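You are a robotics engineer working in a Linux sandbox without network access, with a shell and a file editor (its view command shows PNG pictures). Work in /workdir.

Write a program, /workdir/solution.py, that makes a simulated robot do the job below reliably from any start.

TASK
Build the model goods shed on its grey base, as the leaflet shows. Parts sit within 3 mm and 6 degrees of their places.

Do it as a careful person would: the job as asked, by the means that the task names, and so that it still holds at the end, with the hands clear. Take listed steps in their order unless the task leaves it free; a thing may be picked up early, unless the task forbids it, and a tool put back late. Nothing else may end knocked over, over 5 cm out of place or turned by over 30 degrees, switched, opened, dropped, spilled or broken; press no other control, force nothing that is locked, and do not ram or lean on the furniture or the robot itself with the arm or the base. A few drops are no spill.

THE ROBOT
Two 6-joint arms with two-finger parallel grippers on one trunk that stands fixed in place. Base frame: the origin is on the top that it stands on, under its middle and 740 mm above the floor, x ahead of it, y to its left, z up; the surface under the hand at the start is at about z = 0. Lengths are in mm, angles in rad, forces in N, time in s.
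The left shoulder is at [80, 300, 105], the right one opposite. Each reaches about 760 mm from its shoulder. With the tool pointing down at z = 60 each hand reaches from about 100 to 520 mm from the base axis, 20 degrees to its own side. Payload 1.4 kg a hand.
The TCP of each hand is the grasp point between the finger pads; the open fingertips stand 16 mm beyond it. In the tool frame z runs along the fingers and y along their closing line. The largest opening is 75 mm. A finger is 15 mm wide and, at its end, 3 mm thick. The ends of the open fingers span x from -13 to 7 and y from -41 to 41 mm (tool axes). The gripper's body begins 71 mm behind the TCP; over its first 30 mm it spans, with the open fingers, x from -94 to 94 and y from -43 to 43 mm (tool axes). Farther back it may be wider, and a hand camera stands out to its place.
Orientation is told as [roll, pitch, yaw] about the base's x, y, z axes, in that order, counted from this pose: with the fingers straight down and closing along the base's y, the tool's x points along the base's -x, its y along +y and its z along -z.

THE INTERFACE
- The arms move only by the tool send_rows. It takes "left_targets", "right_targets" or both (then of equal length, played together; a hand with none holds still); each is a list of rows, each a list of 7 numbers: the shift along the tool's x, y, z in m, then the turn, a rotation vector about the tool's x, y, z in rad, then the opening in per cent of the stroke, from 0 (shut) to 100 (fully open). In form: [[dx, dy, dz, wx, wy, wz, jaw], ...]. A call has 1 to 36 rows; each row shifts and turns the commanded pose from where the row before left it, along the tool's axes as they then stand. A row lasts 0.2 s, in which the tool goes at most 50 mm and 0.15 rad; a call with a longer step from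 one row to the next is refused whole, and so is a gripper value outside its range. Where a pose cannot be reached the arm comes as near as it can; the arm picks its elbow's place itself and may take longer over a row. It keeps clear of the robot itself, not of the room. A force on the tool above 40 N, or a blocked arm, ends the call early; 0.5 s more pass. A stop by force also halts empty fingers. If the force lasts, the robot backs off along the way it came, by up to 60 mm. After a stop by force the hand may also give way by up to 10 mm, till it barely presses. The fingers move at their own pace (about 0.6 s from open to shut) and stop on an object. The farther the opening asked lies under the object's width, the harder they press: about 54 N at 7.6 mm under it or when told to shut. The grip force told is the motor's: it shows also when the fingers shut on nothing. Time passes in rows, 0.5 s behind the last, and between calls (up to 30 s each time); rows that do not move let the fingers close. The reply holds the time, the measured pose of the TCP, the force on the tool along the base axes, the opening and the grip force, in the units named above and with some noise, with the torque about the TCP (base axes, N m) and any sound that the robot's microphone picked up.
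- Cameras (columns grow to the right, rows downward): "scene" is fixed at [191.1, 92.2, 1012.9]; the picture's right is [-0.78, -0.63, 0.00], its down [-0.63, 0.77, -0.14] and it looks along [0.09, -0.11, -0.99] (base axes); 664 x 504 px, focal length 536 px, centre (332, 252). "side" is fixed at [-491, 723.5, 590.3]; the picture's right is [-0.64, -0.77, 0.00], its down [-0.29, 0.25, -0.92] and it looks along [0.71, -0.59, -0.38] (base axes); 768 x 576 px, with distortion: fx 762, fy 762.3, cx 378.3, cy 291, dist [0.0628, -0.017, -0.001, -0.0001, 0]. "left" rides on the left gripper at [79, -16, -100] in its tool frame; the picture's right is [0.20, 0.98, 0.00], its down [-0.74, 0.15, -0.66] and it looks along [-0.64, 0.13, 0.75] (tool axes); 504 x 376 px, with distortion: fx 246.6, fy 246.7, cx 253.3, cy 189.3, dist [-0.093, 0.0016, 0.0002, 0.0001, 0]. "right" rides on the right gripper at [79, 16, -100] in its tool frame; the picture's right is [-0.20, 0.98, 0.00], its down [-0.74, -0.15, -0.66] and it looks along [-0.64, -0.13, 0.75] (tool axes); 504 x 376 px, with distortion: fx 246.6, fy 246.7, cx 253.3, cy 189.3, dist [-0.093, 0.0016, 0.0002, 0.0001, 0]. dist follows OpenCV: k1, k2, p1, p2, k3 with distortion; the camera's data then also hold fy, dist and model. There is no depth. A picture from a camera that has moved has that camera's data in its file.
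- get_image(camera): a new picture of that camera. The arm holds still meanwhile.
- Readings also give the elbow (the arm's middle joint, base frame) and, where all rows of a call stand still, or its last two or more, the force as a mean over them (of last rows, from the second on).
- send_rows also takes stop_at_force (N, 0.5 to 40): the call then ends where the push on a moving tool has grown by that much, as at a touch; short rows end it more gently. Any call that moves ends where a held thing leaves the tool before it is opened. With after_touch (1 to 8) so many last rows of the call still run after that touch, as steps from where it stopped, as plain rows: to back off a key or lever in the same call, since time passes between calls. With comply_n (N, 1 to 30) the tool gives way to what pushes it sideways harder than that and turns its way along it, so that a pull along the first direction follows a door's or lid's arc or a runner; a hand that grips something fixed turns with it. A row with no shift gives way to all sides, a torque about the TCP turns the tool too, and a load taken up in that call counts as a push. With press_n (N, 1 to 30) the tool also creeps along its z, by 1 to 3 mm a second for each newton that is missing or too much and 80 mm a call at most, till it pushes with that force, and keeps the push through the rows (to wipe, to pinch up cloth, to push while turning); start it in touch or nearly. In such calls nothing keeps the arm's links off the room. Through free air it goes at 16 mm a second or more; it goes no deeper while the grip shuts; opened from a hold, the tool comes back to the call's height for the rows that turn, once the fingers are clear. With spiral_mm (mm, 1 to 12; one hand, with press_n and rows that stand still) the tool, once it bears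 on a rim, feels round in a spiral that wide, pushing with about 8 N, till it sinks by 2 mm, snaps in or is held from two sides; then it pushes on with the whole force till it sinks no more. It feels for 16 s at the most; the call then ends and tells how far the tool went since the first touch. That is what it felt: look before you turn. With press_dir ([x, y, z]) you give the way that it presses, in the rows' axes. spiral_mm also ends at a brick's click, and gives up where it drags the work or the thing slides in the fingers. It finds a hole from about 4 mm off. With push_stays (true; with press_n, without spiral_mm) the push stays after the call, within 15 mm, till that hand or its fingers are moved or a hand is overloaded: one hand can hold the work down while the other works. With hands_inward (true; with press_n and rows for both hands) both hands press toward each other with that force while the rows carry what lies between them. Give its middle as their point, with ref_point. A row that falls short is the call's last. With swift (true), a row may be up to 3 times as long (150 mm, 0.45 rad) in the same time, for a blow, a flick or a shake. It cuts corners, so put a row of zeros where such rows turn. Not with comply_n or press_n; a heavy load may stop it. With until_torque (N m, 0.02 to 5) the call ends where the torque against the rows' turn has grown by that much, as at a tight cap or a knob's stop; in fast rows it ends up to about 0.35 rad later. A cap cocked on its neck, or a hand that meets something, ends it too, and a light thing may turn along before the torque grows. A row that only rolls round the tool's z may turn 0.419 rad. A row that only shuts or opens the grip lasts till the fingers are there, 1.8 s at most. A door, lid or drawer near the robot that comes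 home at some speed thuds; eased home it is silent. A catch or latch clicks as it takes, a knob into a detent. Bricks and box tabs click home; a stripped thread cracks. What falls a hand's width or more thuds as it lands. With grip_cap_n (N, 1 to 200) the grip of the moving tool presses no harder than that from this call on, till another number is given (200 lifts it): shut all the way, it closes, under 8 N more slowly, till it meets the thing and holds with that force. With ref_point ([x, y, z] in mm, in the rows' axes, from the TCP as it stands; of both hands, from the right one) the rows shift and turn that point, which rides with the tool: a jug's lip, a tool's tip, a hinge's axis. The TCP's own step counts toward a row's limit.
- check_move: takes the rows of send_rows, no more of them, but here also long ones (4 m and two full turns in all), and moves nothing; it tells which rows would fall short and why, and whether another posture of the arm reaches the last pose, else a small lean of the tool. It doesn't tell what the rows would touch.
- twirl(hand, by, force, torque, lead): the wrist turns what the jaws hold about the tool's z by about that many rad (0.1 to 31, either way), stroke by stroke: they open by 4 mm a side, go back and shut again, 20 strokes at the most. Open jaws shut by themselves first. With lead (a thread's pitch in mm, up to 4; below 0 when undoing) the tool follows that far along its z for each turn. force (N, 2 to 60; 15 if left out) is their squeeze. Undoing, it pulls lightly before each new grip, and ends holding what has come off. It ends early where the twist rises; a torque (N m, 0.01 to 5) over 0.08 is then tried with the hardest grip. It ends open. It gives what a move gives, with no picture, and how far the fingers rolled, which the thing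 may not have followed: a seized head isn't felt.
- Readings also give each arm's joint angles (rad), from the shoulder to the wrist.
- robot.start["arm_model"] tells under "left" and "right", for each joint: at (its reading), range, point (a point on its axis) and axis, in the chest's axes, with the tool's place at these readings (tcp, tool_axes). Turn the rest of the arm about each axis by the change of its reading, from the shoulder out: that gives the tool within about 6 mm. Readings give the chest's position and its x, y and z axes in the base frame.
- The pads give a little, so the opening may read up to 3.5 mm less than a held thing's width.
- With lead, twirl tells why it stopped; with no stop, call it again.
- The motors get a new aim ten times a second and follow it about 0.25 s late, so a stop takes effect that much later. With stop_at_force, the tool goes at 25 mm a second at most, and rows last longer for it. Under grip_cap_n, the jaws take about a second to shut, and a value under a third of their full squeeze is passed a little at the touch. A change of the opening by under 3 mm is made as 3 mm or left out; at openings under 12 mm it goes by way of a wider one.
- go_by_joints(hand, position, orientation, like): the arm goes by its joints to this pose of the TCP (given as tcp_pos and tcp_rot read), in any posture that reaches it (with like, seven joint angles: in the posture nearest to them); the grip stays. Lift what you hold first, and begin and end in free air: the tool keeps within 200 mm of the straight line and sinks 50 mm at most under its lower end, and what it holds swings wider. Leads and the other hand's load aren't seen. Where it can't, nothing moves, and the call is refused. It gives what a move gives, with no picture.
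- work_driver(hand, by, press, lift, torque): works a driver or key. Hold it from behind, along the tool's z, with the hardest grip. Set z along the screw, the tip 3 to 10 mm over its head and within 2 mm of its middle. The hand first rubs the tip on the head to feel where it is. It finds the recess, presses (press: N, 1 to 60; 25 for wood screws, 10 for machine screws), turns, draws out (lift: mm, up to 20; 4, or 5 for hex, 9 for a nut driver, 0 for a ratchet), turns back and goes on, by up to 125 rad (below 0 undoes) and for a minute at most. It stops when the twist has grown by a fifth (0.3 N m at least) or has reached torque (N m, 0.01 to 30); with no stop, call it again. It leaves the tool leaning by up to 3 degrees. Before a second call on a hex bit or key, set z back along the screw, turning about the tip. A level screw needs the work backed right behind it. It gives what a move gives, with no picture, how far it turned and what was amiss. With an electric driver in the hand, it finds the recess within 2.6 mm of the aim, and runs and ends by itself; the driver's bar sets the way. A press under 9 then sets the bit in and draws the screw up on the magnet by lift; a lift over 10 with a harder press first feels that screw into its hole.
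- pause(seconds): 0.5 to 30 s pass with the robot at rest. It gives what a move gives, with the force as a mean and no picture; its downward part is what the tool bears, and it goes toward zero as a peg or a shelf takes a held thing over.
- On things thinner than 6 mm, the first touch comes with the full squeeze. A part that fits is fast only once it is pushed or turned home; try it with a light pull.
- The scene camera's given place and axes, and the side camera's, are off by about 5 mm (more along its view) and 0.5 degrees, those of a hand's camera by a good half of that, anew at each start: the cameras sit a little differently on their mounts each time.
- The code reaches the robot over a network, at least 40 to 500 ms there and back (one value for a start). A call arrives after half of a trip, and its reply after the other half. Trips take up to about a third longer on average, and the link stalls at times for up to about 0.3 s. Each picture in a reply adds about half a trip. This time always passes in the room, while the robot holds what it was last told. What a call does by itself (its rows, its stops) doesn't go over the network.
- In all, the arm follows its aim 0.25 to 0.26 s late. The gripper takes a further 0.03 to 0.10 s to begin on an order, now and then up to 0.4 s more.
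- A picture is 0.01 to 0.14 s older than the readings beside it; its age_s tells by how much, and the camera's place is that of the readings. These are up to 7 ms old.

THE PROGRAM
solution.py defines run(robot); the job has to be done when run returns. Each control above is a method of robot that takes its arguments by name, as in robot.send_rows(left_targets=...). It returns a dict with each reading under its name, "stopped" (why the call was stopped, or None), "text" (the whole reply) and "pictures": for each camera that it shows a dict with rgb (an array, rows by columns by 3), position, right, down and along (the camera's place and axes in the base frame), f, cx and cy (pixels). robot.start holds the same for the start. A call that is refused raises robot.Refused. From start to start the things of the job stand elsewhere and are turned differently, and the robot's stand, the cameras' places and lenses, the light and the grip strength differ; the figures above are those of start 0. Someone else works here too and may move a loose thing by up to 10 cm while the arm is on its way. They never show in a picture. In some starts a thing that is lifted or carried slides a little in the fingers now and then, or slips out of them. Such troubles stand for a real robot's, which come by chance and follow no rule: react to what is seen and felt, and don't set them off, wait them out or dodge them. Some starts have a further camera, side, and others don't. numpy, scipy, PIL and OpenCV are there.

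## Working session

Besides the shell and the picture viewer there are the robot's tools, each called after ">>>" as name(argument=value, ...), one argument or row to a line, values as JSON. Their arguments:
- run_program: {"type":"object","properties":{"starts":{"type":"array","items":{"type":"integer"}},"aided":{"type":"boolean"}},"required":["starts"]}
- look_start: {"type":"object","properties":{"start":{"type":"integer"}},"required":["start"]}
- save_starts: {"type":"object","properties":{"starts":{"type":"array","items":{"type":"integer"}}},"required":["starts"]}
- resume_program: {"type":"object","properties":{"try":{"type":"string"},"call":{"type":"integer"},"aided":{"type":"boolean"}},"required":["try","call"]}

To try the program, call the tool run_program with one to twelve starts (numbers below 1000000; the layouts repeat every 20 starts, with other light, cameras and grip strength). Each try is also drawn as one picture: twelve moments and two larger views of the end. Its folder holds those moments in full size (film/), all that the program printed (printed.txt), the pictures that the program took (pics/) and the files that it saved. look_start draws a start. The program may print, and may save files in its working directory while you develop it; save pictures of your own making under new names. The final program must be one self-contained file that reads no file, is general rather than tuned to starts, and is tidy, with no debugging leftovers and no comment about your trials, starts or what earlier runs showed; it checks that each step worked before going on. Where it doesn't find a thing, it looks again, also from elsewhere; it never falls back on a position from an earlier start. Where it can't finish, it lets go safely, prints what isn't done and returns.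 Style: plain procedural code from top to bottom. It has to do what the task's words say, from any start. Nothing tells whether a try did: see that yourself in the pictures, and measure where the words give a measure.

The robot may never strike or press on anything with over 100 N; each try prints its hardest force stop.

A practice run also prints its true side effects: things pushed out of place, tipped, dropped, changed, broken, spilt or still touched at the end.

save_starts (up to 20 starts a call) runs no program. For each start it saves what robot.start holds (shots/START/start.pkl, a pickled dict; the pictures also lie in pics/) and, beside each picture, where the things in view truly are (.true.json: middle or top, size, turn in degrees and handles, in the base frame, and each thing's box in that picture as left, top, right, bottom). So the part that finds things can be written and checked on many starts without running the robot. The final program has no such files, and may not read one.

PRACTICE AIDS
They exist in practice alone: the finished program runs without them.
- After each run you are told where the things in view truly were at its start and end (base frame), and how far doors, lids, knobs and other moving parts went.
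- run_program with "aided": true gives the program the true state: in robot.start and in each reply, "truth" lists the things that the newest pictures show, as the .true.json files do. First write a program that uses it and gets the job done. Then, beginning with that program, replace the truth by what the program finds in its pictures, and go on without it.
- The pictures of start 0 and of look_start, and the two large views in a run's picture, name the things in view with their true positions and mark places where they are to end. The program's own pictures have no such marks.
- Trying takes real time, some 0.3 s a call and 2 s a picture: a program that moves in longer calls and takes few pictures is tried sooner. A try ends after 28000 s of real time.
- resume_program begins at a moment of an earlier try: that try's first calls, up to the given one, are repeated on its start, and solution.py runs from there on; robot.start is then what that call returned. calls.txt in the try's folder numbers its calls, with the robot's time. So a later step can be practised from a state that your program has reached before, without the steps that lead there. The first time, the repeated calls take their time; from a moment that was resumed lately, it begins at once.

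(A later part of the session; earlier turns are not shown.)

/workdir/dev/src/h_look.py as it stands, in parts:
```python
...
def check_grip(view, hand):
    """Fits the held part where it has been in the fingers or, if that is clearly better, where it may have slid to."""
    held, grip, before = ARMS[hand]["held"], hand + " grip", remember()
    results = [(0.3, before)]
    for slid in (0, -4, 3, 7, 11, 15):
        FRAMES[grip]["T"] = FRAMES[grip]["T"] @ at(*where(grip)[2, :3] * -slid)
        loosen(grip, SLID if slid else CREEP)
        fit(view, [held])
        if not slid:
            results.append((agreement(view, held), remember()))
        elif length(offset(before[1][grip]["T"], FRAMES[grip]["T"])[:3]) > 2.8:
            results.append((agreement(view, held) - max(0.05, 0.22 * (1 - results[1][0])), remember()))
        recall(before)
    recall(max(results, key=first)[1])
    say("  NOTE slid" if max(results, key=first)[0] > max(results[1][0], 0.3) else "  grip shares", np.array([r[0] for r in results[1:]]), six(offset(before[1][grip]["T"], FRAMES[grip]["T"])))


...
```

```bash
cd /workdir/dev; cat src/f_arms.py src/e_vision.py
```

```text
# ---------------------------------------------------------------- the arms

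HANDS = {"left": 1, "right": -1}
ARMS = {}
FOOT = (60.0, 300.0, 105.0)
SHOULDER, UPPER_ARM, FOREARM, FOREARM_BEND, WRIST = 20.0, 264.0, 252.24, 0.2402, 74.1
DOWN = np.diag([-1.0, 1.0, -1.0, 1.0])
WRIST_TO_TCP = at(44.0, 0.0, 166.2)
LOWEST = np.array([-2.58, -1.536, 0.45, -1.536, -1.536, -2.059])
HIGHEST = np.array([2.58, 2.059, 3.054, 1.536, 1.536, 2.059])
FRICTION = np.array([0.005, 0.004, 0.014, 0.0095, 0.009, 0.009])  # how far each joint trails its aim
LOADED_FRICTION = np.array([0, 0.0128, 0, 0.013, 0.02, 0])  # and how much farther for each 300 mm of the hand's lever
STROKE = 75.0
ERROR_KINDS = {"zero": [0.02, 0.04, 0.04, 0.05, 0.04, 0.03],
               "sag": [1e-4, 0.008, 0.008, 0.012, 0.012, 1e-4],
               "play": [0.003, 1e-4, 1e-4, 0.001, 0.001, 0.001]}
UNMODELLED = spread(1.0, 1.0, 1.0, 0.25, 0.25, 0.25)
JITTER = spread(0.4, 0.4, 0.3, 0.08, 0.08, 0.08)


def links(q):
    """The poses of upper arm, forearm, wrist and TCP on the arm's foot, at these joint angles."""
    q = np.moveaxis(q, -1, 0)
    upper = turn("z", q[0]) @ at(x=SHOULDER) @ turn("y", q[1])
    fore = upper @ at(z=UPPER_ARM) @ turn("y", q[2] - FOREARM_BEND)
    wrist = fore @ at(z=FOREARM) @ turn("y", q[3] + FOREARM_BEND) @ at(z=WRIST) @ turn("y", -np.pi)
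    return upper, fore, wrist, wrist @ turn("x", q[4]) @ turn("z", q[5]) @ DOWN @ WRIST_TO_TCP


def joints_for(T):
    """The joint angles for these poses of the TCP on the arm's foot; nan where out of reach."""
    W = T @ inverse(WRIST_TO_TCP) @ DOWN
    heading = np.arctan2(W[..., 1, 3], W[..., 0, 3])
    M = turn("z", -heading) @ W
    pitch = np.arctan2(M[..., 0, 2], M[..., 2, 2]) + np.pi
    out, up = M[..., 0, 3] - SHOULDER - WRIST * np.sin(pitch), M[..., 2, 3] - WRIST * np.cos(pitch)
    cosine = (out ** 2 + up ** 2 - UPPER_ARM ** 2 - FOREARM ** 2) / (2 * UPPER_ARM * FOREARM)
    bend = np.arccos(np.where(np.abs(cosine) < 1, cosine, np.nan))
    shoulder = np.arctan2(out, up) - np.arctan2(FOREARM * np.sin(bend), UPPER_ARM + FOREARM * np.cos(bend))
    return np.stack([heading, shoulder, bend + FOREARM_BEND, pitch - shoulder - bend - FOREARM_BEND,
                     np.arcsin(np.clip(-M[..., 1, 2], -1, 1)), np.arctan2(M[..., 1, 0], M[..., 1, 1])], -1)


def jacobian(q):
    """The shift and turn of the TCP, in the tool's axes, for each joint's turn."""
    D = inverse(links(q)[3]) @ links(q + 1e-5 * np.eye(6))[3]
    return np.c_[D[:, :3, 3], D[:, 2, 1], D[:, 0, 2], D[:, 1, 0]].T / 1e-5


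def foot_of(hand):
    return at(FOOT[0], FOOT[1] * HANDS[hand], FOOT[2])


def joints_at(hand, T):
    """The true joint angles that bring the TCP to these poses of the map."""
    return joints_for(inverse(where(hand + " foot")) @ T @ inverse(FRAMES[hand]["T"]))


def error_sizes(q, side):
    """How strongly each kind of joint error acts: always, by the hand's lever, by the last move."""
    heights = apply(links(q + 1e-4 * np.eye(7, 6))[3], [(-30, 0, -110)])[:, 0, 2]
    return {"zero": np.ones(6), "sag": (heights[6] - heights[:6]) / 1e-4 / 300, "play": side}


def joint_errors(hand, q, side):
    """How far the joints truly are from their readings."""
    return sum(FRAMES[f"{hand} {kind}"]["errors"] * size for kind, size in error_sizes(q, side).items())


def place_arm(hand):
    """Sets the arm's frame by its readings and by what is known of their errors."""
    arm = ARMS[hand]
    arm["q"] = arm["read"] + joint_errors(hand, arm["read"], arm["side"])
    sizes, J = error_sizes(arm["read"], arm["side"]), jacobian(arm["q"])
    FRAMES[hand + " arm"].update(T=links(arm["q"])[3],
                                 gain=sum(J * size @ FRAMES[f"{hand} {kind}"]["gain"] for kind, size in sizes.items()))


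def room_in_joints(hand, q):
    """How far the joints stay inside their ranges, truly and by their readings."""
    read, lead = q - FRAMES[hand + " zero"]["errors"], FRICTION + 0.004
    room = np.minimum(np.minimum(q, read - lead) - LOWEST, HIGHEST - np.maximum(q, read + lead))
    return np.nan_to_num(room.min(-1), nan=-1.0)


def take_joints(hand, read):
    """Takes in new joint readings; what the error model misses fades as the posture changes."""
    arm, rows = ARMS[hand], FRAMES[hand]["rows"]
    way = length(read - arm["read"])
    if way > 0.003:
        kept = np.exp(-way / 0.8)
        FRAMES[hand]["T"] = nudge(kept * offset(np.eye(4), FRAMES[hand]["T"]))
        COV[rows, :] *= kept
        COV[:, rows] *= kept
        loosen(hand, (1 - kept ** 2) * UNMODELLED + JITTER)
    arm["read"] = read
    place_arm(hand)


def read_pose(reply, hand):
    turned = Rotation.from_euler("xyz", reply[hand + "_tcp_rot"]).as_matrix()
    return pose(turned, reply[hand + "_tcp_pos"]) @ DOWN


def take_readings(reply):
    for hand, arm in ARMS.items():
        take_joints(hand, joints_for(inverse(foot_of(hand)) @ read_pose(reply, hand)))
        arm["opening"] = reply[hand + "_opening"]
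        if arm["held"] and arm["opening"] < 0.7 * arm["width"] - 1.5:
            say("NOTE dropped", arm["held"], where(arm["held"])[:3, 3], reply["stopped"])
            hang(arm["held"], None)
            FRAMES[arm["held"]].update(absent=True, sure=False)
            arm["held"] = None
        for side in (-1, 1):
            put(f"{hand} finger {side}", at(y=side * arm["opening"] / 2), spread(0, 0.3, 0, 0, 0, 0), hand, FINGERS[side])


def enter_arms(start):
    for hand in HANDS:
        T = read_pose(start, hand)
        ARMS[hand] = {"read": joints_for(inverse(foot_of(hand)) @ T), "side": np.zeros(6), "bias": np.zeros(6), "band": FRICTION,
                      "jaw": STROKE, "held": None}
        for kind, sizes in ERROR_KINDS.items():
            put(f"{hand} {kind}", np.eye(4), np.diag(np.square(sizes)))
        put(hand + " foot", foot_of(hand), spread(20, 20, 20, 0.4, 0.4, 0))
        put(hand + " arm", np.eye(4), np.zeros((6, 6)), hand + " foot")
        put(hand, np.eye(4), UNMODELLED, hand + " arm")
        put(hand + " grip", np.eye(4), np.zeros((6, 6)), hand)
        put(hand + " camera", inverse(T) @ camera_pose(start["pictures"][hand]), spread(2.2, 2.2, 2.8, 0.3, 0.3, 0.3), hand)
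    take_readings(start)
    for hand in HANDS:
        settle(hand, where(hand), (6, 6, 6, 30, 30, 30))


# ---------------------------------------------------------------- moving

def set_aim(robot, hand):
    """Makes the pose that the arm reads its commanded pose, from which the next rows count."""
    arm = ARMS[hand]
    arm["aim"] = np.clip(arm["read"], LOWEST + 0.01, HIGHEST - 0.01)
    T = foot_of(hand) @ links(arm["aim"])[3] @ DOWN
    try:
        take_readings(robot.go_by_joints(hand=hand, position=T[:3, 3].tolist(),
                                         orientation=Rotation.from_matrix(T[:3, :3]).as_euler("xyz").tolist()))
    except robot.Refused:
        pass


def send_aims(robot, hand, aims, rest, **options):
    """Plays these joint aims as rows. False if the robot ended that early."""
    arm, rows = ARMS[hand], []
    jaw = float(np.clip(arm["jaw"] / STROKE, 0, 1) * 100)
    for aim in aims:
        T = links(np.linspace(arm["aim"], aim, 9))[3]
        count = int(max(max(length(step[:3]) / 42, length(step[3:]) / 0.13) for step in map(offset, T, T[1:])) * 8) + 1
        T = links(np.linspace(arm["aim"], aim, count + 1))[3]
        rows += [[*(step * (0.001, 0.001, 0.001, 1, 1, 1)).tolist(), jaw] for step in map(offset, T, T[1:])]
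        arm["aim"] = aim
    rows += [[0.0] * 6 + [jaw]] * rest
    for first in range(0, len(rows), 36):
        reply = robot.send_rows(**{hand + "_targets": rows[first:first + 36]}, **options)
        take_readings(reply)
        if reply["stopped"] or "out of reach" in reply["text"]:
            set_aim(robot, hand)
            return False
    return True


def friction(hand, q):
    return ARMS[hand]["band"] + LOADED_FRICTION * np.abs(error_sizes(q, 0)["sag"])


def aims_along(hand, path):
    """The aims that lead the true joints along a path: each leads its joint by the friction."""
    arm = ARMS[hand]
    here, aim, aims = arm["q"], arm["aim"], []
    for q in path:
        moves = np.abs(q - here) > 0.0015
        side, band = np.where(moves, np.sign(q - here), arm["side"]), friction(hand, q)
        lead = side * band + arm["bias"] - joint_errors(hand, q - arm["q"] + arm["read"], side)
        if (side != arm["side"]).any():
            aims.append(np.where(moves, here + lead - 0.15 * side * band, aim))
        here, aim, arm["side"] = np.where(moves, q, here), np.where(moves, q + lead, aim), side
        aims.append(aim)
    return np.clip(aims, LOWEST + 0.003, HIGHEST - 0.003)


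def follow(robot, hand, path, rest=3, free=True):
    """Leads the arm along a path of true joint angles; in free air, learns how far it trails."""
    arm = ARMS[hand]
    before = arm["read"]
    done = len(path) > 0 and not np.isnan(path).any() and send_aims(robot, hand, aims_along(hand, path), rest)
    if done and free and rest > 1:
        trailed = np.clip(arm["aim"] - arm["read"] - arm["side"] * friction(hand, arm["q"]) - arm["bias"], -0.008, 0.008)
        stuck = np.abs(arm["read"] - before) < 0.003
        arm["bias"] = arm["bias"] + np.where(stuck, 0.5 * (trailed * arm["side"] > 0), 0.2) * trailed
        arm["band"] = np.clip(arm["band"] + 0.08 * ~stuck * trailed * arm["side"], FRICTION - 0.003, FRICTION + 0.005)
    return done


def line(hand, A, B, step=12.0):
    """The joint angles along a straight line of the TCP, without its first pose."""
    way = offset(A, B)
    count = int(max(length(way[:3]) / step, length(way[3:]) / 0.08)) + 1
    return joints_at(hand, np.array([A @ nudge(way * k / count) for k in range(1, count + 1)]))


def go_straight(robot, hand, T, step=12.0, **options):
    return follow(robot, hand, line(hand, where(hand), T, step), **options)


def set_jaws(robot, hand, opening, **options):
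    ARMS[hand]["jaw"] = opening
    return send_aims(robot, hand, [], 2, **options)


# ---------------------------------------------------------------- pictures and rays

POINT_DOUBT, LINE_DOUBT = 0.55, 0.2  # pixels
TONE_AXES = np.array([[0.58, 0.58, 0.58], [2.13, -2.13, 0], [1.23, 1.23, -2.46]], np.float32).T
GAMMA = 1.7  # on this scale of brightness a blurred edge is steepest where it truly lies
MODEL_DOUBT = spread(0.08, 0.08, 0.08, 0.05, 0.05, 0.05)


def camera_pose(picture):
    left, _, right = np.linalg.svd(np.c_[picture["right"], picture["down"], picture["along"]])
    return pose(left @ right, picture["position"])


def make_view(name, picture):
    rgb = picture["rgb"].astype(np.float32)
    return {"camera": name, "rgb": rgb, "size": np.array(rgb.shape[1::-1]), "slopes": {},
            "focal": np.array([picture["f"], picture.get("fy", picture["f"])]),
            "centre": np.array([picture["cx"], picture["cy"]]),
            "dist": np.array(picture.get("dist", np.zeros(5)), float)}


def distort(view, xy):
    k1, k2, p1, p2, k3 = view["dist"]
    x, y = xy[..., 0], xy[..., 1]
    r2 = np.minimum(x * x + y * y, 3.0)
    gain = 1 + r2 * (k1 + r2 * (k2 + r2 * k3))
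    return np.stack([x * gain + 2 * p1 * x * y + p2 * (r2 + 2 * x * x),
                     y * gain + 2 * p2 * x * y + p1 * (r2 + 2 * y * y)], -1)


def project(view, points):
    """The pixels of points that are given in the camera's axes."""
    return distort(view, points[..., :2] / np.maximum(points[..., 2:], 1.0)) * view["focal"] + view["centre"]


def rays(view, pixels):
    """The directions, in the camera's axes and with z = 1, of these pixels."""
    wanted = (pixels - view["centre"]) / view["focal"]
    xy = wanted.copy()
    for _ in range(12):
        xy += wanted - distort(view, xy)
    return np.concatenate([xy, np.ones_like(xy[..., :1])], -1)


def cast(C, directions, names):
    """What rays from the camera pose C meet first: depth, index into names, usual colour, and colours in light and in shade."""
    count = len(directions)
    falling = directions @ C[2, :3]
    depth = np.where(falling < -1e-3, (-0.3 - C[2, 3]) / np.minimum(falling, -1e-3), 1e4)
    owner, paint, upward = np.full(count, -1), np.zeros(count, int), np.ones(count)
    for index, name in enumerate(names):
        form, T = FRAMES[name]["form"], where(name)
        local = inverse(T) @ C
        origin, ways = local[:3, 3], directions @ local[:3, :3].T + 1e-9
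        a, b = (form["low"] - 0.1 - origin) / ways, (form["high"] + 0.1 - origin) / ways
        enter, leave = np.minimum(a, b).max(1), np.maximum(a, b).min(1)
        near = np.flatnonzero((enter < leave) & (leave > 0) & (enter < depth))
        if not len(near):
            continue
        normals = form["planes"][..., :3]
        rate = (ways[near] @ normals.reshape(-1, 3).T).reshape(len(near), *normals.shape[:2]) + 1e-12
        reach = -(normals @ origin + form["planes"][..., 3]) / rate
        entering = np.where(rate < 0, reach, -1e9)
        enter = entering.max(2)
        enter[(enter > np.where(rate > 0, reach, 1e9).min(2)) | (enter < 0)] = 1e9
        first, each = enter.argmin(1), np.arange(len(near))
        hit = enter[each, first] < depth[near]
        face, chosen = entering[each, first].argmax(1)[hit], near[hit]
        depth[chosen], owner[chosen] = enter[each, first][hit], index
        paint[chosen] = form["paints"][first[hit]]
        upward[chosen] = normals[first[hit], face] @ T[2, :3]
    lit = np.clip(upward * 2, 0, 2).round()[:, None] / 2
    return depth, owner, PAINT_COLOURS[paint, 0] * lit + PAINT_COLOURS[paint, 1] * (1 - lit), PAINT_COLOURS[paint]


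def tone(rgb):
    """Colours as brightness and two hues, on a scale where a step is the same in light and shade."""
    return np.log(rgb + 25.0) @ TONE_AXES


def bare_table(points):
    """Whether the table at these points is free of other people's work."""
    if "mat" not in FRAMES:
        return np.ones(len(points), bool)
    return (np.abs(points[:, 1] - where("mat")[1, 3]) < 350) & (points[:, 0] > 0) & (points[:, 0] < 800)


def expected_edges(view, names, spacing=3.0):
    """The edge points of these things that the camera should see, with the colours on either side."""
    C, everything = where(view["camera"]), things()
    found = []
    for index, name in enumerate(names):
        strewn, T = FRAMES[name]["form"]["strewn"], inverse(C) @ where(name)
        seen = apply(T, strewn[:, :3])
        pixels = project(view, seen)
        along = project(view, seen + 0.5 * strewn[:, 3:6] @ T[:3, :3].T) - pixels
        keep = (seen[:, 2] > 15) & (pixels > 3).all(1) & (pixels < view["size"] - 4).all(1)
        keep &= length(along) * seen[:, 2] > 0.08 * view["focal"][0]
        found.append(np.c_[np.full(len(seen), index), strewn[:, :3], seen, pixels, unit(along)[:, ::-1] * (1, -1), strewn[:, 6]][keep])
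    found = np.concatenate(found)
    cells = np.c_[found[:, 0], found[:, 7:9] // spacing, found[:, 6] // 4, np.abs(found[:, 9]) // 0.25]
    found = found[np.unique(cells.astype(int) @ [10 ** 11, 10 ** 8, 10 ** 5, 10, 1], return_index=True)[1]]
    found = found[cast(C, found[:, 4:7] / found[:, 6:7], everything)[0] > found[:, 6] - 0.4]
    pixels, across = found[:, 7:9], found[:, 9:11]
    steps = np.array([-2.2, -0.15, 0.15, 2.2])[:, None, None]
    directions = rays(view, (pixels + steps * across).reshape(-1, 2))
    depth, owner, colour, extremes = cast(C, directions, everything)
    unknown = (owner < 0) & (depth > np.tile(found[:, 6], 4) + 80) & ~bare_table(apply(C, directions * depth[:, None]))
    owner, colour, extremes = owner.reshape(4, -1), colour.reshape(4, -1, 3), extremes.reshape(4, -1, 2, 3)
    jumps = length(np.diff(colour, axis=0))
    own = np.array([everything.index(name) for name in names])[found[:, 0].astype(int)]
    shaded = np.where((owner == own)[..., None], extremes[:, :, 1], colour)
    changes = np.stack([tone(each[2]) - tone(each[1]) for each in (colour, extremes[:, :, 0], shaded)], 1)
    changes = np.where(length(changes)[..., None] > 0.25, changes, changes[:, :1])
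    keep = (length(changes[:, 0]) > 0.6) & (jumps[1] > 2.5 * np.maximum(jumps[0], jumps[2])) & (owner[1:3] == own).any(0)
    keep &= ~unknown.reshape(4, -1).any(0)
    _, line, crowd = np.unique(found[keep, 0] * 1e4 + found[keep, 11], return_inverse=True, return_counts=True)
    return {"names": names, "index": found[keep, 0].astype(int), "points": found[keep, 1:4],
            "doubt": np.sqrt(POINT_DOUBT ** 2 + crowd[line] * LINE_DOUBT ** 2),
            "across": across[keep], "changes": changes[keep].astype(np.float32)}


def edge_pixels(view, edges):
    """The pixels of the edge points, and how they move with small nudges of their things."""
    names, each = edges["names"], np.arange(len(edges["index"]))
    T = np.array([where(name, view["camera"]) for name in names])[edges["index"]]
    seen = apply(T, edges["points"][:, None])[:, 0]
    pixels = project(view, seen)
    shifts = np.stack([(project(view, seen + 0.01 * T[:, :3, k]) - pixels) / 0.01 for k in range(3)], -1)
    moves = np.zeros((len(each), len(names), 2, 6))
    moves[each, edges["index"]] = np.concatenate([shifts, np.cross(edges["points"][:, None], shifts)], -1)
    return pixels, moves.transpose(0, 2, 1, 3).reshape(len(each), 2, 6 * len(names))


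def freedom(view, names):
    """How far these things may be off in the picture, as a root of their covariance, and the
    step of the map that goes with each of its columns."""
    A = np.concatenate([rates(name, view["camera"]) for name in names])
    root = np.linalg.cholesky(A @ COV @ A.T + np.kron(np.eye(len(names)), MODEL_DOUBT))
    return A, root, COV @ np.linalg.solve(root, A).T


def sample(image, pixels):
    pixels = pixels.astype(np.float32)
    return cv2.remap(image, pixels[..., 0], pixels[..., 1], cv2.INTER_LINEAR, borderMode=cv2.BORDER_REPLICATE)


def slopes(view, blur):
    """The change of tone along x and y over about four blur widths."""
    if blur not in view["slopes"]:
        soft = cv2.GaussianBlur(tone(view["rgb"]), (0, 0), blur)
        view["slopes"][blur] = [cv2.Sobel(soft, cv2.CV_32F, dx, 1 - dx, scale=np.hypot(blur, 1.2) * 2.5 / 8) for dx in (1, 0)]
    return view["slopes"][blur]


def likeness(change, wanted):
    """From 0 to 1: how well changes of tone match the wanted ones in direction and size."""
    size = length(wanted)
    along = (change * wanted).sum(-1) / size
    aside = np.maximum((change * change).sum(-1) - along * along, 0)
    return np.clip(along / np.maximum(0.6 * size, 0.36), 0, 1) / (1 + aside / (0.2 + 0.12 * along * along))


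def search(view, names):
    """The step of the map, within its doubt, that brings these things roughly onto the picture."""
    edges = expected_edges(view, names, 5.0)
    if len(edges["index"]) < 8:
        return np.zeros(len(COV))
    weights = 1 / np.sqrt(np.bincount(edges["index"])[edges["index"]] + 30.0)
    some = RANDOM.choice(len(weights), min(len(weights), 220), replace=False, p=weights / weights.sum())
    edges = {key: value if key == "names" else value[some] for key, value in edges.items()}
    pixels, moves = edge_pixels(view, edges)
    _, root, steps = freedom(view, names)
    moves = moves.reshape(-1, len(root)) @ root
    _, sizes, axes = np.linalg.svd(moves / np.sqrt(len(pixels)), full_matrices=False)
    axes, sizes = axes[sizes > 0.25], sizes[sizes > 0.25]
    if not (sizes > 0.8).any():
        return np.zeros(len(COV))
    moves, wanted = moves @ axes.T, edges["changes"][:, 0]
    across = edges["across"].astype(np.float32)
    tries = RANDOM.normal(size=(1200, len(sizes))) * np.where(np.arange(len(sizes)) < 3, 1.3, 0.6)
    tries[0] = 0
    for blur in (4.0, 4.0, 2.5, 2.5, 1.5, 1.5, 1.0):
        if blur > 1.5 and blur > 0.8 * sizes[0]:
            continue
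        spots = pixels + (tries @ moves.T).reshape(len(tries), -1, 2)
        dx, dy = slopes(view, blur)
        change = sample(dx, spots) * across[:, :1] + sample(dy, spots) * across[:, 1:]
        score = likeness(change, wanted).mean(1) - 0.004 * (tries ** 2).sum(1)
        best = tries[np.argsort(-score)[:12]]
        tries = np.repeat(best, 30, axis=0)
        tries += RANDOM.normal(size=tries.shape) * np.minimum(0.55 * blur / sizes, 0.6)
        tries[::30] = best
    return steps @ axes.T @ best[0]


def measure(view, edges, pixels, reach):
    """For each edge point, how far across it the picture's own edge lies, and how alike that is."""
    across, steps = edges["across"], np.arange(-reach - 2, reach + 2.1, 0.5)
    spots = pixels[:, None] + steps[:, None] * across[:, None]
    along = across[:, None, ::-1] * (1, -1)
    line = sum(sample(view["rgb"], spots + k * along) for k in (-1.3, 0, 1.3)) / 3
    tones, line = tone(line), (line / 255) ** GAMMA
    alike = likeness((tones[:, 8:] - tones[:, :-8])[:, None], edges["changes"][:, :, None]).max(1)
    rise, way = line[:, 4:] + line[:, 3:-1] - line[:, 1:-3] - line[:, :-4], unit(line[:, 8:] - line[:, :-8])
    before, middle, after = [(rise[:, k:k + way.shape[1]] * way).sum(2) for k in (1, 2, 3)]
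    worth = alike * ((middle >= before) & (middle > after))
    worth *= np.clip(middle / ((middle * alike).max(1, keepdims=True) + 1e-4), 0, 1) ** 0.5
    steps, each = steps[4:-4], np.arange(len(pixels))
    k = (worth * np.exp(-0.5 * (steps / (0.6 * reach)) ** 2)).argmax(1)
    between = 0.5 * (before - after)[each, k] / np.minimum((before - 2 * middle + after)[each, k], -1e-3)
    return steps[k] + 0.5 * np.clip(between, -1, 1), worth[each, k]


def agreement(view, name):
    """From 0 to 1: how closely the edges of a thing lie on the picture's, with short edges weighing as much as long ones."""
    edges = expected_edges(view, [name])
    if len(edges["index"]) < 12:
        return 0.0
    misses, worth = measure(view, edges, edge_pixels(view, edges)[0], 2.5)
    return np.average(np.minimum(2 * worth, 1) * np.exp(-0.5 * (misses / 0.8) ** 2), weights=edges["doubt"] ** -2)


def fit(view, names):
    """Corrects the map till the edges of these things lie on the picture's.

    Returns, for each thing, how many edge points should show and which share of them does.
    """
    before, done = remember(), search(view, names)
    correct(done)
    for reach, softness in ((5.0, 1.5), (3.5, 0.8), (2.5, 0.5)):
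        edges = expected_edges(view, names)
        if not len(edges["index"]):
            recall(before)
            return {name: (0, 0.0) for name in names}
        pixels, moves = edge_pixels(view, edges)
        misses, worth = measure(view, edges, pixels, reach)
        A, root, steps = freedom(view, names)
        moves = np.einsum("nc,nck->nk", edges["across"], moves)
        wanted, moves = misses + moves @ (A @ done), moves @ root
        for width in softness * np.array([3, 2, 1.4, 1, 1]):
            weights = (worth / edges["doubt"] / (1 + (misses / width) ** 2)) ** 2
            known = np.eye(len(root)) + (moves.T * weights) @ moves
            best = np.linalg.solve(known, moves.T @ (weights * wanted))
            misses = wanted - moves @ best
        correct(steps @ best - done)
        done = steps @ best
    COV[:] -= steps @ (np.eye(len(root)) - np.linalg.inv(known)) @ steps.T
    counts = np.bincount(edges["index"], minlength=len(names))
    shown = np.bincount(edges["index"], (np.abs(misses) < 1.0) & (worth > 0.3), len(names))
    return dict(zip(names, zip(counts, shown / np.maximum(counts, 1))))
```

```bash
cd /workdir/dev; cat main_dev.py; cat dv.py; cat mk.py; cat sm.sh f.sh res.py ed.py
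```

```text
import sys; sys.path.insert(0,'/workdir/dev')
from dv import *
import dv
RESUME=None
def run(robot):
  try:
    if RESUME: build(robot,restore(RESUME[0]));[park(robot,h) for h in HANDS]
    else: dv.run(robot)
    picture(robot,'scene')
    for n in ('chimney','vent','barrel','pot'):
        if FRAMES[n]['sure']: say('END',n,six(offset(nearest_seat(n),where(n,STEPS[n][0]))))
  finally: dump()
"""dev harness: the core plus logging, aided map, overlays"""
import glob,pickle,json,sys,time,os
sys.path.insert(0,'/workdir/dev')
for _f in sorted(glob.glob('/workdir/dev/src/[a-z]_*.py')): exec(compile(open(_f).read(),_f,'exec'))
from camu import sheet,start
np.set_printoptions(precision=2,suppress=True,linewidth=200)
KIND={'goods shed base':'base','grooved timber post':'post','door panel':'door','window panel':'window','plain brick panel':'plain','plastered partition':'partition','brick gable':'gable','ridge beam':'beam','slate roof':'roof'}
def truth_of(s): return json.load(open(f'/workdir/shots/{s%20}/pics/000_scene.true.json'))['things']
def aided_map(truth,leaf=((470,257),(507,-143))):
    x,y=truth[1]['centre'][0]+25,truth[1]['centre'][1]-48
    put('mat',at(x+98,y+225),spread(3,3,.1,.01,.01,.1),form=FORMS['mat'])
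    put('post rack',at(x,y),spread(.5,.5,.1,.02,.02,.2),form=FORMS['post rack']);put('wall rack',at(x+45,y+450),spread(2,2,.1,.02,.02,.2),form=FORMS['wall rack'])
    n={}
    for t in truth:
        k=KIND[t['name']];n[k]=n.get(k,0)+1;name=f'{k} {n[k]}' if k in('post','window','gable') else k
        put(name,at(*t['centre'][:2],t['foot_top_z'][0],t['yaw']*DEG),spread(.7,.7,.1,.05,.05,.6) if k in('base','roof','beam') else spread(.6,.6,.1,.2,.2,.6),form=FORMS[k])
    A,B=np.array(leaf,float);u=unit(B-A);m=np.array([-u[1],u[0]])
    FIXTURES['leaflet']=[solid([(*(p+m*d),z) for p in(A-5*u,B+5*u) for d,z in((0,0),(150,262),(250,0))],'lead')['planes']]
LOG=[];_picture=picture;_fit=fit;T0=time.time()
def picture(robot,hand):
    dump();v=_picture(robot,hand);LOG.append(dict(view={**v,'rgb':v['rgb'].astype(np.uint8),'slopes':{}},hand=hand,arms={h:dict(a) for h,a in ARMS.items()},before=small(remember()),fits=[]));v['n']=len(LOG)-1;return v
def small(m): return m[0].astype(np.float32)[:6*len(m[1]),:6*len(m[1])].copy(),{n:{k:v for k,v in f.items() if k not in('form','gain')} for n,f in m[1].items()}
def fit(view,names):
    t=time.time();r=_fit(view,names)
    if 'n' in view and LOG[view['n']]: LOG[view['n']]['fits'].append((names,r,small(remember())[1]))
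    say('  fit',view.get('n'),{k:(int(c),round(float(s),2)) for k,(c,s) in r.items() if c},f'{time.time()-t:.1f}s');return r
OUT=[]
def say(*a):
    OUT.append(' '.join(str(x) for x in a))
    if os.path.basename(os.getcwd())=='dev': print(OUT[-1])
    else: open('say.txt','a').write(f'[{time.time()-T0:.0f}] '+OUT[-1]+'\n')
def dump():
    os.makedirs('L',exist_ok=True)
    for i,l in enumerate(LOG):
        if l is not None: pickle.dump(l,open(f'L/{i:03d}.pkl','wb'))
        if i<len(LOG)-1: LOG[i]=None
class Lazy:
    def __init__(s,d): s.f=sorted(glob.glob(d+'/L/*.pkl'))
    def __len__(s): return len(s.f)
    def __getitem__(s,i): return pickle.load(open(s.f[i],'rb'))
def rundir(n,s=''): return sorted(glob.glob(f'/workdir/runs/{n:03d}_*{s}'))[0]
def runlog(n,s=''): return Lazy(rundir(n,s))
def form_of(n): return FINGERS[int(n.split()[-1])] if 'finger' in n else FORMS.get(kind_of(n))
def load(l,k=None):
    """sets the map to before a logged picture (k None) or after its k-th fit"""
    cov,fr=l['before'];fr=fr if k is None or not l['fits'] else l['fits'][k][2]
    FRAMES.clear();COV[:]=0;COV[:len(cov),:len(cov)]=cov;ARMS.clear();ARMS.update({h:dict(a) for h,a in l['arms'].items()})
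    for n,f in fr.items(): FRAMES[n]={**f,'form':form_of(n),'gain':np.eye(len(COV))[f['rows']]}
    for h in HANDS: place_arm(h)
    return {**l['view'],'rgb':l['view']['rgb'].astype(np.float32),'slopes':{}}
def overlay(view,names,s=2,crop=None,gam=0.7):
    im=(255*(view['rgb']/255)**gam).astype(np.uint8);im=cv2.resize(im,None,fx=s,fy=s,interpolation=cv2.INTER_CUBIC)
    e=expected_edges(view,names) if names else {'index':[]}
    if len(e['index']):
        px,_=edge_pixels(view,e);m,w=measure(view,e,px,2.5)
        for p,a,b in zip(px,m,w): cv2.circle(im,tuple(int(round(v*16)) for v in (p+.5)*s-.5),14,(0,255,0) if abs(a)<1 and b>.3 else (255,255,0) if b>.3 else (255,0,255),-1,cv2.LINE_AA,4)
    return im if crop is None else im[int(crop[2]*s):int(crop[3]*s),int(crop[0]*s):int(crop[1]*s)]
def show(n,idx,s=1.5,cols=3,crop=(52,452,0,260),names=None,k=-1,st='',out='a'):
    L=runlog(n,st) if isinstance(n,int) else n;ims=[]
    for i in idx:
        v=load(L[i],k);ims.append(overlay(v,[x for x in things() if 'finger' not in x or L[i]['hand'] in x] if names is None else names,s,crop))
    sheet(ims,cols,f'/workdir/v/{out}.png',1,list(idx))
def rect(view,T,ax,ra,rb,off,s=8,gam=0.6,grid=10):
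    """view of the plane of thing pose T (camera axes) spanned by axes ax=(a,b); b is up"""
    a=np.arange(ra[0],ra[1],1/s);b=np.arange(rb[1],rb[0],-1/s);A,B=np.meshgrid(a,b);P=np.full((A.size,3),float(off));P[:,ax[0]]=A.ravel();P[:,ax[1]]=B.ravel()
    m=project(view,apply(T,P)).astype(np.float32).reshape(*A.shape,2)
    im=(255*(np.clip(cv2.remap(view['rgb'],m[...,0],m[...,1],cv2.INTER_CUBIC),0,255)/255.)**gam).astype(np.uint8)
    for x in range(-200,201,grid):
        for y in range(-200,201,grid): cv2.circle(im,(int((x-ra[0])*s),int((rb[1]-y)*s)),2 if x==0 or y==0 else 1,(0,255,255),-1)
    return im
def six(x): return np.r_[x[:3],x[3:]/DEG].round(2)
def begin(robot,layout):
    enter_arms(robot.start);enter_fixtures(robot.start['pictures']['scene']['position']);aided_map(truth_of(layout))
    for h in HANDS:
        confirm(make_view(h+' camera',robot.start['pictures'][h]),[f'{h} finger -1',f'{h} finger 1'],0.3);set_aim(robot,h)
        say(h,'mount',six(offset(ARMS[h]['mount'],FRAMES[h+' camera']['T'])))
def report(layout):
    tr={KIND[t['name']]:t for t in truth_of(layout)};P=np.array(truth_of(layout)[1]['centre'][:2])+(25,-48)
    d=where('post rack')[:2,3]-P
    say('rack off',d.round(1),round(yaw_of(where('post rack'))/DEG,1),'wall',(where('wall rack','post rack')[:2,3]).round(1),'mat',where('mat','post rack')[:2,3].round(1),'leaflet',(where('leaflet')[:2,3]-where('mat')[:2,3]).round())
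    W=at(*P)@inverse(where('post rack'))
    for n in('base','roof','beam'):
        T=W@where(n);say(' ',n,FRAMES[n]['sure'],(T[:2,3]-tr[n]['centre'][:2]).round(1),round(T[2,3],1),round((yaw_of(T)/DEG-tr[n]['yaw']+180)%360-180,1))
    say(' ',*[f"{n} {FRAMES[n]['sure']} {(W@where(n))[:3,3].round()} {yaw_of(where(n))/DEG:.0f}" for n in('chimney','barrel','vent','pot')])
def layout_here(): return int(os.getcwd().split('start')[-1])%20
def wrap(name,show=lambda r:r):
    f=globals()[name]
    def g(*a,**k):
        t=time.time();r=f(*a,**k);say(name,*[x for x in a if isinstance(x,str)],'->',show(r),f'{time.time()-t:.1f}s');return r
    globals()[name]=g
wrap('seek');wrap('spot');wrap('inspect');wrap('locate');wrap('pass_through');wrap('route',lambda r:r is not None);wrap('viewpoint',lambda r:r and r[0])
def checkpoint(robot,name,done=()):
    """state for resume_program: the number of the last call is in calls.txt at this clock"""
    if name in done: return
    tag=list(STEPS).index(name) if name in STEPS else name
    r=robot.pause(seconds=0.5);say('CHECKPOINT',tag,'clock',r['clock'])
    [v.update(slopes={}) for v in FIRST_VIEWS.values()];pickle.dump((remember()[0],{n:{k:v for k,v in f.items() if k not in('form',)} for n,f in FRAMES.items()},ARMS,FIXTURES,FIRST_VIEWS if tag==0 else {},set(done)),open(f'ck_{tag}.pkl','wb'))
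def restore(path):
    cov,fr,arms,fx,ln,done=pickle.load(open(path,'rb'));FIRST_VIEWS.update(pickle.load(open(os.path.dirname(path)+'/ck_0.pkl','rb'))[4]);FRAMES.clear();COV[:]=cov;ARMS.clear();ARMS.update(arms);FIXTURES.clear();FIXTURES.update(fx)
    for n,f in fr.items(): FRAMES[n]={**f,'form':form_of(n)}
    return done
wrap('take');wrap('insert');wrap('build_step');wrap('plan_move',lambda r:r is not None)
def closeups(L,items,name,z=10,r=32,s=6,cols=6,names=None,out='a'):
    """items: picture numbers or (number, fit index); a plain and an overlaid crop round a thing"""
    ims=[];lab=[]
    for it in items:
        i,k=it if isinstance(it,tuple) else (it,-1)
        v=load(L[i],k);p=project(v,apply(where(name,v['camera']),[(0,0,z)]))[0].astype(int).clip(r,v['size']-r);c=(p[0]-r,p[0]+r,p[1]-r,p[1]+r)
        ims+=[overlay(v,[],s,c),overlay(v,names or [name],s,c)];lab+=[it]*2
    sheet(ims,cols,f'/workdir/v/{out}.png',1,lab)
def pics(n,st,t0,t1):
    import re
    return sorted({int(m[2]) for l in open(rundir(n,st)+'/say.txt') if (m:=re.match(r'\[(\d+)\]   fit (\d+)',l)) and t0<=int(m[1])<=t1})
"""strips the dev lines from src and writes final.py"""
import glob,re
out=[]
for f in sorted(glob.glob('/workdir/dev/src/[a-z]_*.py')):
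    for l in open(f).read().splitlines():
        if re.search(r'\bsay\(|\bcheckpoint\(|# dev$',l): continue
        out.append(l)
s='\n'.join(out)+'\n';compile(s,'final','exec');open('/workdir/dev/final.py','w').write(s);print(len(out),'lines')
#!/bin/bash
for d in /workdir/runs/$1*; do echo "== $d $(tail -1 $d/say.txt | cut -c1-8)"; grep -e TAPS $d/say.txt | sed 's/.*TAPS //; s/ \([0-9]*\)$/:\1/' | tr '\n' ',' ; echo; grep -e 'False' -e 'NOTE' $d/say.txt | cut -c1-130 | head -${2:-14}; tail -2 $d/printed.txt 2>/dev/null; done
f () 
{ 
    grep -v -e '  fit' -e 'grip shares' -e ' route .*True' -e 'pass_through.*True' -e 'plan_move' -e viewpoint -e ' approach ' -e ' opening ' $1/say.txt | awk -F'[][]' -v a=$2 -v b=$3 '$2>=a && $2<=b' | sed 's/  */ /g; s/\] \[[^]]*\] grip/] grip/' | cut -c1-150
}
"""python res.py RUN K [START]: sets solution.py to resume there and prints the call"""
import sys,glob,re
d=sorted(glob.glob(f'/workdir/runs/{int(sys.argv[1]):03d}_*'+(sys.argv[3] if len(sys.argv)>3 else '')))[0];k=sys.argv[2]
clock=re.findall(rf'CHECKPOINT {k} clock ([\d.]+)',open(d+'/say.txt').read())[-1]
calls=[l.split() for l in open(d+'/calls.txt') if 'pause' in l];c=min(calls,key=lambda l:abs(float(l[1])-float(clock)))
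s=open('/workdir/solution.py').read();open('/workdir/solution.py','w').write(re.sub(r'RESUME=.*',f"RESUME=('{d}/ck_{k}.pkl',{k})",s,count=1));print(d,c,clock)
def sub(f,a,b,n=1):
    f=f if '/' in f else '/workdir/dev/src/'+f
    s=open(f).read(); assert a in s,(f,a); open(f,'w').write(s.replace(a,b) if n==0 else s.replace(a,b,n))
```

```bash
cd /workdir/dev; cat src/h_gone.py; ls /workdir/runs | tail -20; df -h /workdir | tail -1
```

```text
# ---------------------------------------------------------------- finding a thing that has been moved or has fallen

CUBE_TURNS = pose(Rotation.create_group("O").as_matrix())
GRID = 2.0
FIRST_VIEWS = {}


def clue(view, name):
    """Adds to a picture how much better than the map each paint of a missing thing explains each spot of it.
    What the fixed camera has shown from the start counts for less."""
    stride = 1 if view["camera"] == "scene camera" else 2
    (tones, miss, height), gain = compare(view, [other for other in things() if name not in lineage(other)], stride)
    miss, better = cv2.erode(miss, np.ones((3, 3))), np.zeros((len(PAINTS), *miss.shape), np.float32)
    for paint in np.unique(skin_of(name)[:, 6]).astype(int):
        better[paint, 1:-1, 1:-1] = (miss - mismatch(tones, exposed(PAINT_COLOURS[paint, :, None, None], gain)).min(0))[1:-1, 1:-1]
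    if stride == 1:
        change = cv2.blur(mismatch(tones, tone(FIRST_VIEWS["scene"]["rgb"])), (3, 3))
        better = np.minimum(better, better * (0.3 + 2 * change))
    return {**view, "pose": where(view["camera"]), "stride": stride, "better": better, "height": height}


def skin_of(name):
    """Points on a thing and all that is on it, in its own axes, with their normals and paints."""
    skins = [(where(other, name), frame["form"]["skin"]) for other, frame in FRAMES.items() if frame["form"] and name in lineage(other)]
    return np.concatenate([np.c_[apply(T, skin[:, :3]), skin[:, 3:6] @ T[:3, :3].T, skin[:, 6]] for T, skin in skins])


def support_for(view, points, paints):
    """How strongly a clue speaks for these paints at these points; 0 where they are hidden."""
    pixels = (project(view, apply(inverse(view["pose"]), points)) + 0.5) / view["stride"]
    columns, rows = np.moveaxis(np.clip(pixels, 0, np.array(view["height"].shape[::-1]) - 1).astype(int), -1, 0)
    return view["better"][paints, rows, columns] * (view["height"][rows, columns] < points[..., 2] + 3)


def relief(name, area):
    """The points of a grid over this area, at the height of what stands there besides this thing."""
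    grid = np.stack(np.meshgrid(*[np.arange(low, high, GRID) for low, high in area.T], indexing="ij"), -1)
    directions = np.c_[grid.reshape(-1, 2) / 1e5, np.full(grid.size // 2, -1.0)]
    depth = cast(at(z=1e5), directions, [other for other in scenery() if not {name, "leaflet"} & set(lineage(other))])[0]
    return np.dstack([grid, cv2.erode((1e5 - depth).reshape(grid.shape[:2]), np.ones((3, 3)))])


def likelihood(points, last, searched):
    """From 0 to 1: a thing is likeliest to be near where it was last, clear of the robot, and not where it was sought in vain."""
    chance = (gaps(points[..., None, :], 0, FIXTURES["trunk"] + FIXTURES["columns"]) > 20) / (1 + (length(points[..., :2] - last[:2]) / 250) ** 2)
    for place in searched:
        chance *= 1 - 0.4 * np.exp(-(length(points[..., :2] - place[:2]) / 30) ** 2)
    return chance


def resting_poses(clues, name, area, last, searched):
    """The few poses, with scores and the best first, in which a thing lies in this area so that it explains the clues."""
    ground, skin = relief(name, area), RANDOM.permutation(skin_of(name))[:300]
    middle, size = skin[:, :3].mean(0), length(np.ptp(skin[:, :3], axis=0))
    leaning = np.array([1.0, 1.0, 0.0]) * (name in STEPS)
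    turns = CUBE_TURNS[(CUBE_TURNS[:, 2, 2] > 0.5) | (name in STEPS)]

    def lay(poses, count):
        """Lets poses of the thing's middle down onto the ground, and scores them by so many points."""
        points = apply(poses, skin[:count, :3] - middle)
        cells = np.clip((points[..., :2] - area[0]) / GRID + 0.5, 0, np.array(ground.shape[:2]) - 1).astype(int)
        lift = (ground[cells[..., 0], cells[..., 1], 2] - points[..., 2]).max(-1)
        points[..., 2] += lift[..., None]
        poses[..., 2, 3] += lift
        normals, total = skin[:count, 3:6] @ np.swapaxes(poses[..., :3, :3], -1, -2), 0
        for view in clues:
            facing = np.maximum((normals * unit(view["pose"][:3, 3] - points)).sum(-1), 0)
            total += 4 * (facing * support_for(view, points, skin[:count, 6].astype(int))).mean(-1)
        return total * likelihood(poses[..., :3, 3], last, searched)

    def shaken(poses, shift, angle):
        sizes = RANDOM.random((len(poses), 1)) * (RANDOM.random((len(poses), 5)) < 0.6)
        turned = Rotation.from_rotvec(RANDOM.normal(0, angle, (len(poses), 3)) * sizes[:, 2:] * (leaning + (0, 0, 1))).as_matrix()
        return pose(turned @ poses[:, :3, :3], poses[:, :3, 3] + np.c_[RANDOM.normal(0, shift, (len(poses), 2)) * sizes[:, :2], 0 * sizes[:, 0]])

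    def climb(poses, widths, count):
        for width in widths:
            tries = shaken(np.repeat(poses, 24, axis=0), width * size / 8, width * 0.5).reshape(-1, 24, 4, 4)
            tries[:, 0] = poses
            scores = lay(tries, count)
            poses = tries[np.arange(len(tries)), scores.argmax(1)]
        order = np.argsort(-scores.max(1))
        return poses[order], scores.max(1)[order]

    spots = (ground + (0, 0, 5)).reshape(-1, 3)
    heat = sum(support_for(view, spots, np.unique(skin[:, 6:], axis=0).astype(int)).max(0) for view in clues)
    heat = cv2.GaussianBlur(np.maximum(heat, 1e-3).reshape(ground.shape[:2]), (0, 0), size / 8 / GRID).ravel()
    heat = (heat * likelihood(spots, last, searched)) ** 4
    spots = RANDOM.choice(spots, 8000, p=heat / heat.sum())
    poses = shaken(at(*spots.T, RANDOM.uniform(-np.pi, np.pi, len(spots))) @ RANDOM.choice(turns, len(spots)), size / 8, 0.4)
    poses, _ = climb(poses[np.argsort(-lay(poses, 80))[:60]], (1, 1, 1, 0.7, 0.7, 0.5, 0.5), 120)
    poses, scores = climb(np.concatenate([poses[:8], poses[0] @ turns]), (0.7, 0.7, 0.5, 0.5, 0.35, 0.35, 0.2, 0.2, 0.1, 0.1), 300)
    found = []
    for score, T in zip(scores, poses @ at(*-middle)):
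        if all(np.trace((inverse(other) @ T @ symmetries(name)).T).max() < 3.5 for _, other in found):
            found.append((score, T))
    return found[:4]
026_start1029
027_start10001
027_start11002
027_start12003
027_start13004
027_start14007
027_start15009
028_start2000
028_start2001
028_start2002
028_start2003
028_start2004
028_start2005
028_start2006
028_start2007
028_start2008
028_start2009
029_start0
030_start2010
030_start2025
/dev/vda        252G  7.7G   74G  10% /
```

```bash
cd /workdir/runs; for d in 028_* 030_*; do echo "== $d"; awk '/STEP/{n=$3" "$4} /NOTE slid/{print n, $0}' $d/say.txt | sed 's/  */ /g; s/NOTE slid//' | cut -c1-130; done | head -90
```

```text
== 028_start2000
post 1 [287]  [0.63 0.65 0.42] [-1.76 -0.02 2.87 -0.04 2.42 -0.01]
barrel left [1679]  [0.61 0.63 0.56 0.43] [-3.61 -0.01 4.78 -0.01 1.62 0.04]
barrel left [1684]  [0.63 0.73 0.43 0.41 0.41] [ 2.62 0.03 -3.05 -0.11 10.32 -0.05]
barrel left [1698]  [ 0.2 -0.18 0.47 -0.18 -0.18] [-3.97 0.04 4.32 -0. -0. -0. ]
barrel left [1803]  [0.36 0.37 0.08 0.09 0.06] [ 3.32 0.01 -2.74 -0.02 -5.89 -0. ]
barrel left [1826]  [0.33 0.22 0.43 0.14 0.11] [-2.83 0. 4.49 -0. -4.48 0. ]
barrel left [1832]  [0.4 0.45 0.19 0.14 0.1 ] [ 1.36 0. -2.6 -0.01 -4.69 0. ]
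barrel left [1845]  [0.48 0.29 0.5 0.42 0.26 0.21] [-1.3 0.04 3.44 -0.03 11.65 0. ]
== 028_start2001
== 028_start2002
post 6 [617]  [0.74 0.78 0.57 0.39] [-1.59 -0.01 2.54 0. 2.81 -0.03]
pot left [2508]  [ 0. 0.4 -0.22 -0.22] [ 3.02 -0.1 5.1 0.01 -0.65 -0. ]
pot left [2519]  [ 0.28 0.6 0.32 0.09 -0.16 0.16] [-2.33 0.03 -5.09 0.02 -2.3 -0.01]
== 028_start2003
post 1 [300]  [0.66 0.79 0.79 0.74 0.77] [ 0.12 -0.02 3.11 0.17 -0.95 -0.02]
post 1 [307]  [0.7 0.68 0.75] [-1.93 0.02 4.93 -0.04 4.36 0.03]
post 1 [321]  [0.54 0.71 0.44] [ 1.88 -0.01 -2.78 0.02 -4.13 0. ]
post 2 [375]  [0.81 0.85 0.48] [-2.04 -0.03 2.15 0.19 0.56 -0.1 ]
post 6 [608]  [0.81 0.87 0.49] [-1.94 0. 2.79 -0.01 3.54 0.03]
barrel right [1778]  [0.5 0.63 0.43 0.13 0.26] [ 2. 0.01 2.04 -0.01 0.41 0.01]
== 028_start2004
post 3 [404]  [0.73 0.76 0.76 0.76] [-0.8 -0.01 3.61 0.1 1.81 0.01]
post 4 [461]  [0.49 0.78 0.51 0.51] [-1.33 -0.01 3.6 0. 2.95 -0.02]
post 4 [474]  [0.53 0.35 0.46 0.56] [ 0.81 -0.02 14.83 -0.06 -3.26 0.01]
post 6 [577]  [0.78 0.58 0.79 0.49] [-1.81 0.04 3.13 -0.02 3.8 -0.02]
partition left [658]  [0.7 0.8 0.79 0.55 0.51] [ 2.31 0.02 1.67 0.02 -0.05 -0.02]
plain left [1002]  [0.61 0.63 0.78 0.8 0.8 0.66] [ 3.15 0. 6.47 -0.04 -1.15 0.14]
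barrel right [1681]  [0.35 0.5 0.16 0.11 0.06] [-0.98 0. 2.68 -0. -2.91 -0.01]
== 028_start2005
partition left [650]  [0.62 0.82 0.51 0.36] [ 2.47 -0. 1.48 0.01 0.35 0.01]
== 028_start2006
window 2 [1202]  [0.51 0.57 0.5 0.49 0.36] [ 0.86 0.02 2.72 -0.02 -0.53 0.06]
== 028_start2007
== 028_start2008
post 3 [457]  [0.72 0.83 0.64 0.59] [-1.74 -0.01 2.96 0.02 2.99 -0.05]
post 4 [509]  [0.67 0.72 0.48] [-2.02 -0.04 2.84 0.04 3. -0.04]
post 5 [557]  [0.76 0.83 0.85 0.61] [-2.34 -0.03 3.93 -0.02 4.99 0.02]
post 6 [593]  [0.69 0.79 0.77 0.48] [-1.72 -0.01 2.31 -0.03 2.86 0.01]
barrel right [1952]  [0.5 0.52 0.53 0.29 0.14] [-3.95 0. 4.58 0. 1.99 -0.02]
== 028_start2009
post 4 [461]  [0.64 0.68 0.6 0.47] [-1. -0.07 3.01 0.13 -0.01 -0.04]
window 2 [1154]  [0.37 0.41 0.43 0.44 0.47 0.4 ] [ 1.41 0.02 4.23 0.01 -0.43 0.01]
== 030_start2010
post 1 [163]  [0.65 0.72 0.57 0.48] [-0.59 -0.04 2.84 -0.03 -0.6 -0.08]
post 1 [168]  [0.72 0.78 0.78] [-2.75 -0.01 3.99 -0.03 3.68 0.04]
post 1 [185]  [0.69 0.73 0.64 0.43] [ 1.78 0.01 -2.42 0.02 -2.28 -0.01]
post 2 [242]  [0.78 0.81 0.51] [-2.21 -0.01 2.91 0.06 2.6 0. ]
post 3 [299]  [0.76 0.78 0.41] [-2.18 -0.01 3.23 -0.04 3.66 0.03]
post 4 [335]  [0.71 0.72 0.68 0.61 0.55] [-1.4 0.03 2.52 -0.07 2.67 -0. ]
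post 5 [459]  [0.78 0.74 0.78 0.51] [-2.31 0.01 3.24 -0.07 4.5 0.01]
barrel right [1679]  [ 0. 0.37 0.02 -0.19] [-2.48 -0.01 3.54 0.01 -0.26 -0.01]
barrel right [1825]  [0.68 0.71 0.73 0.59 0.34] [-2.37 -0.05 3.82 0.02 2.92 -0.01]
== 030_start2025
post 6 [385]  [0.74 0.75 0.65 0.63] [-1.86 0.01 2.49 -0.02 3.43 -0. ]
barrel right [1256]  [0.51 0.54 0.47 0.27] [-3.43 0. 3.89 0.01 3.9 -0.01]
pot right [2154]  [ 0. 0.24 0.39 0.09 -0.06 -0.12] [ 0.58 -0.32 3.16 -0.03 -0.38 0.01]
```

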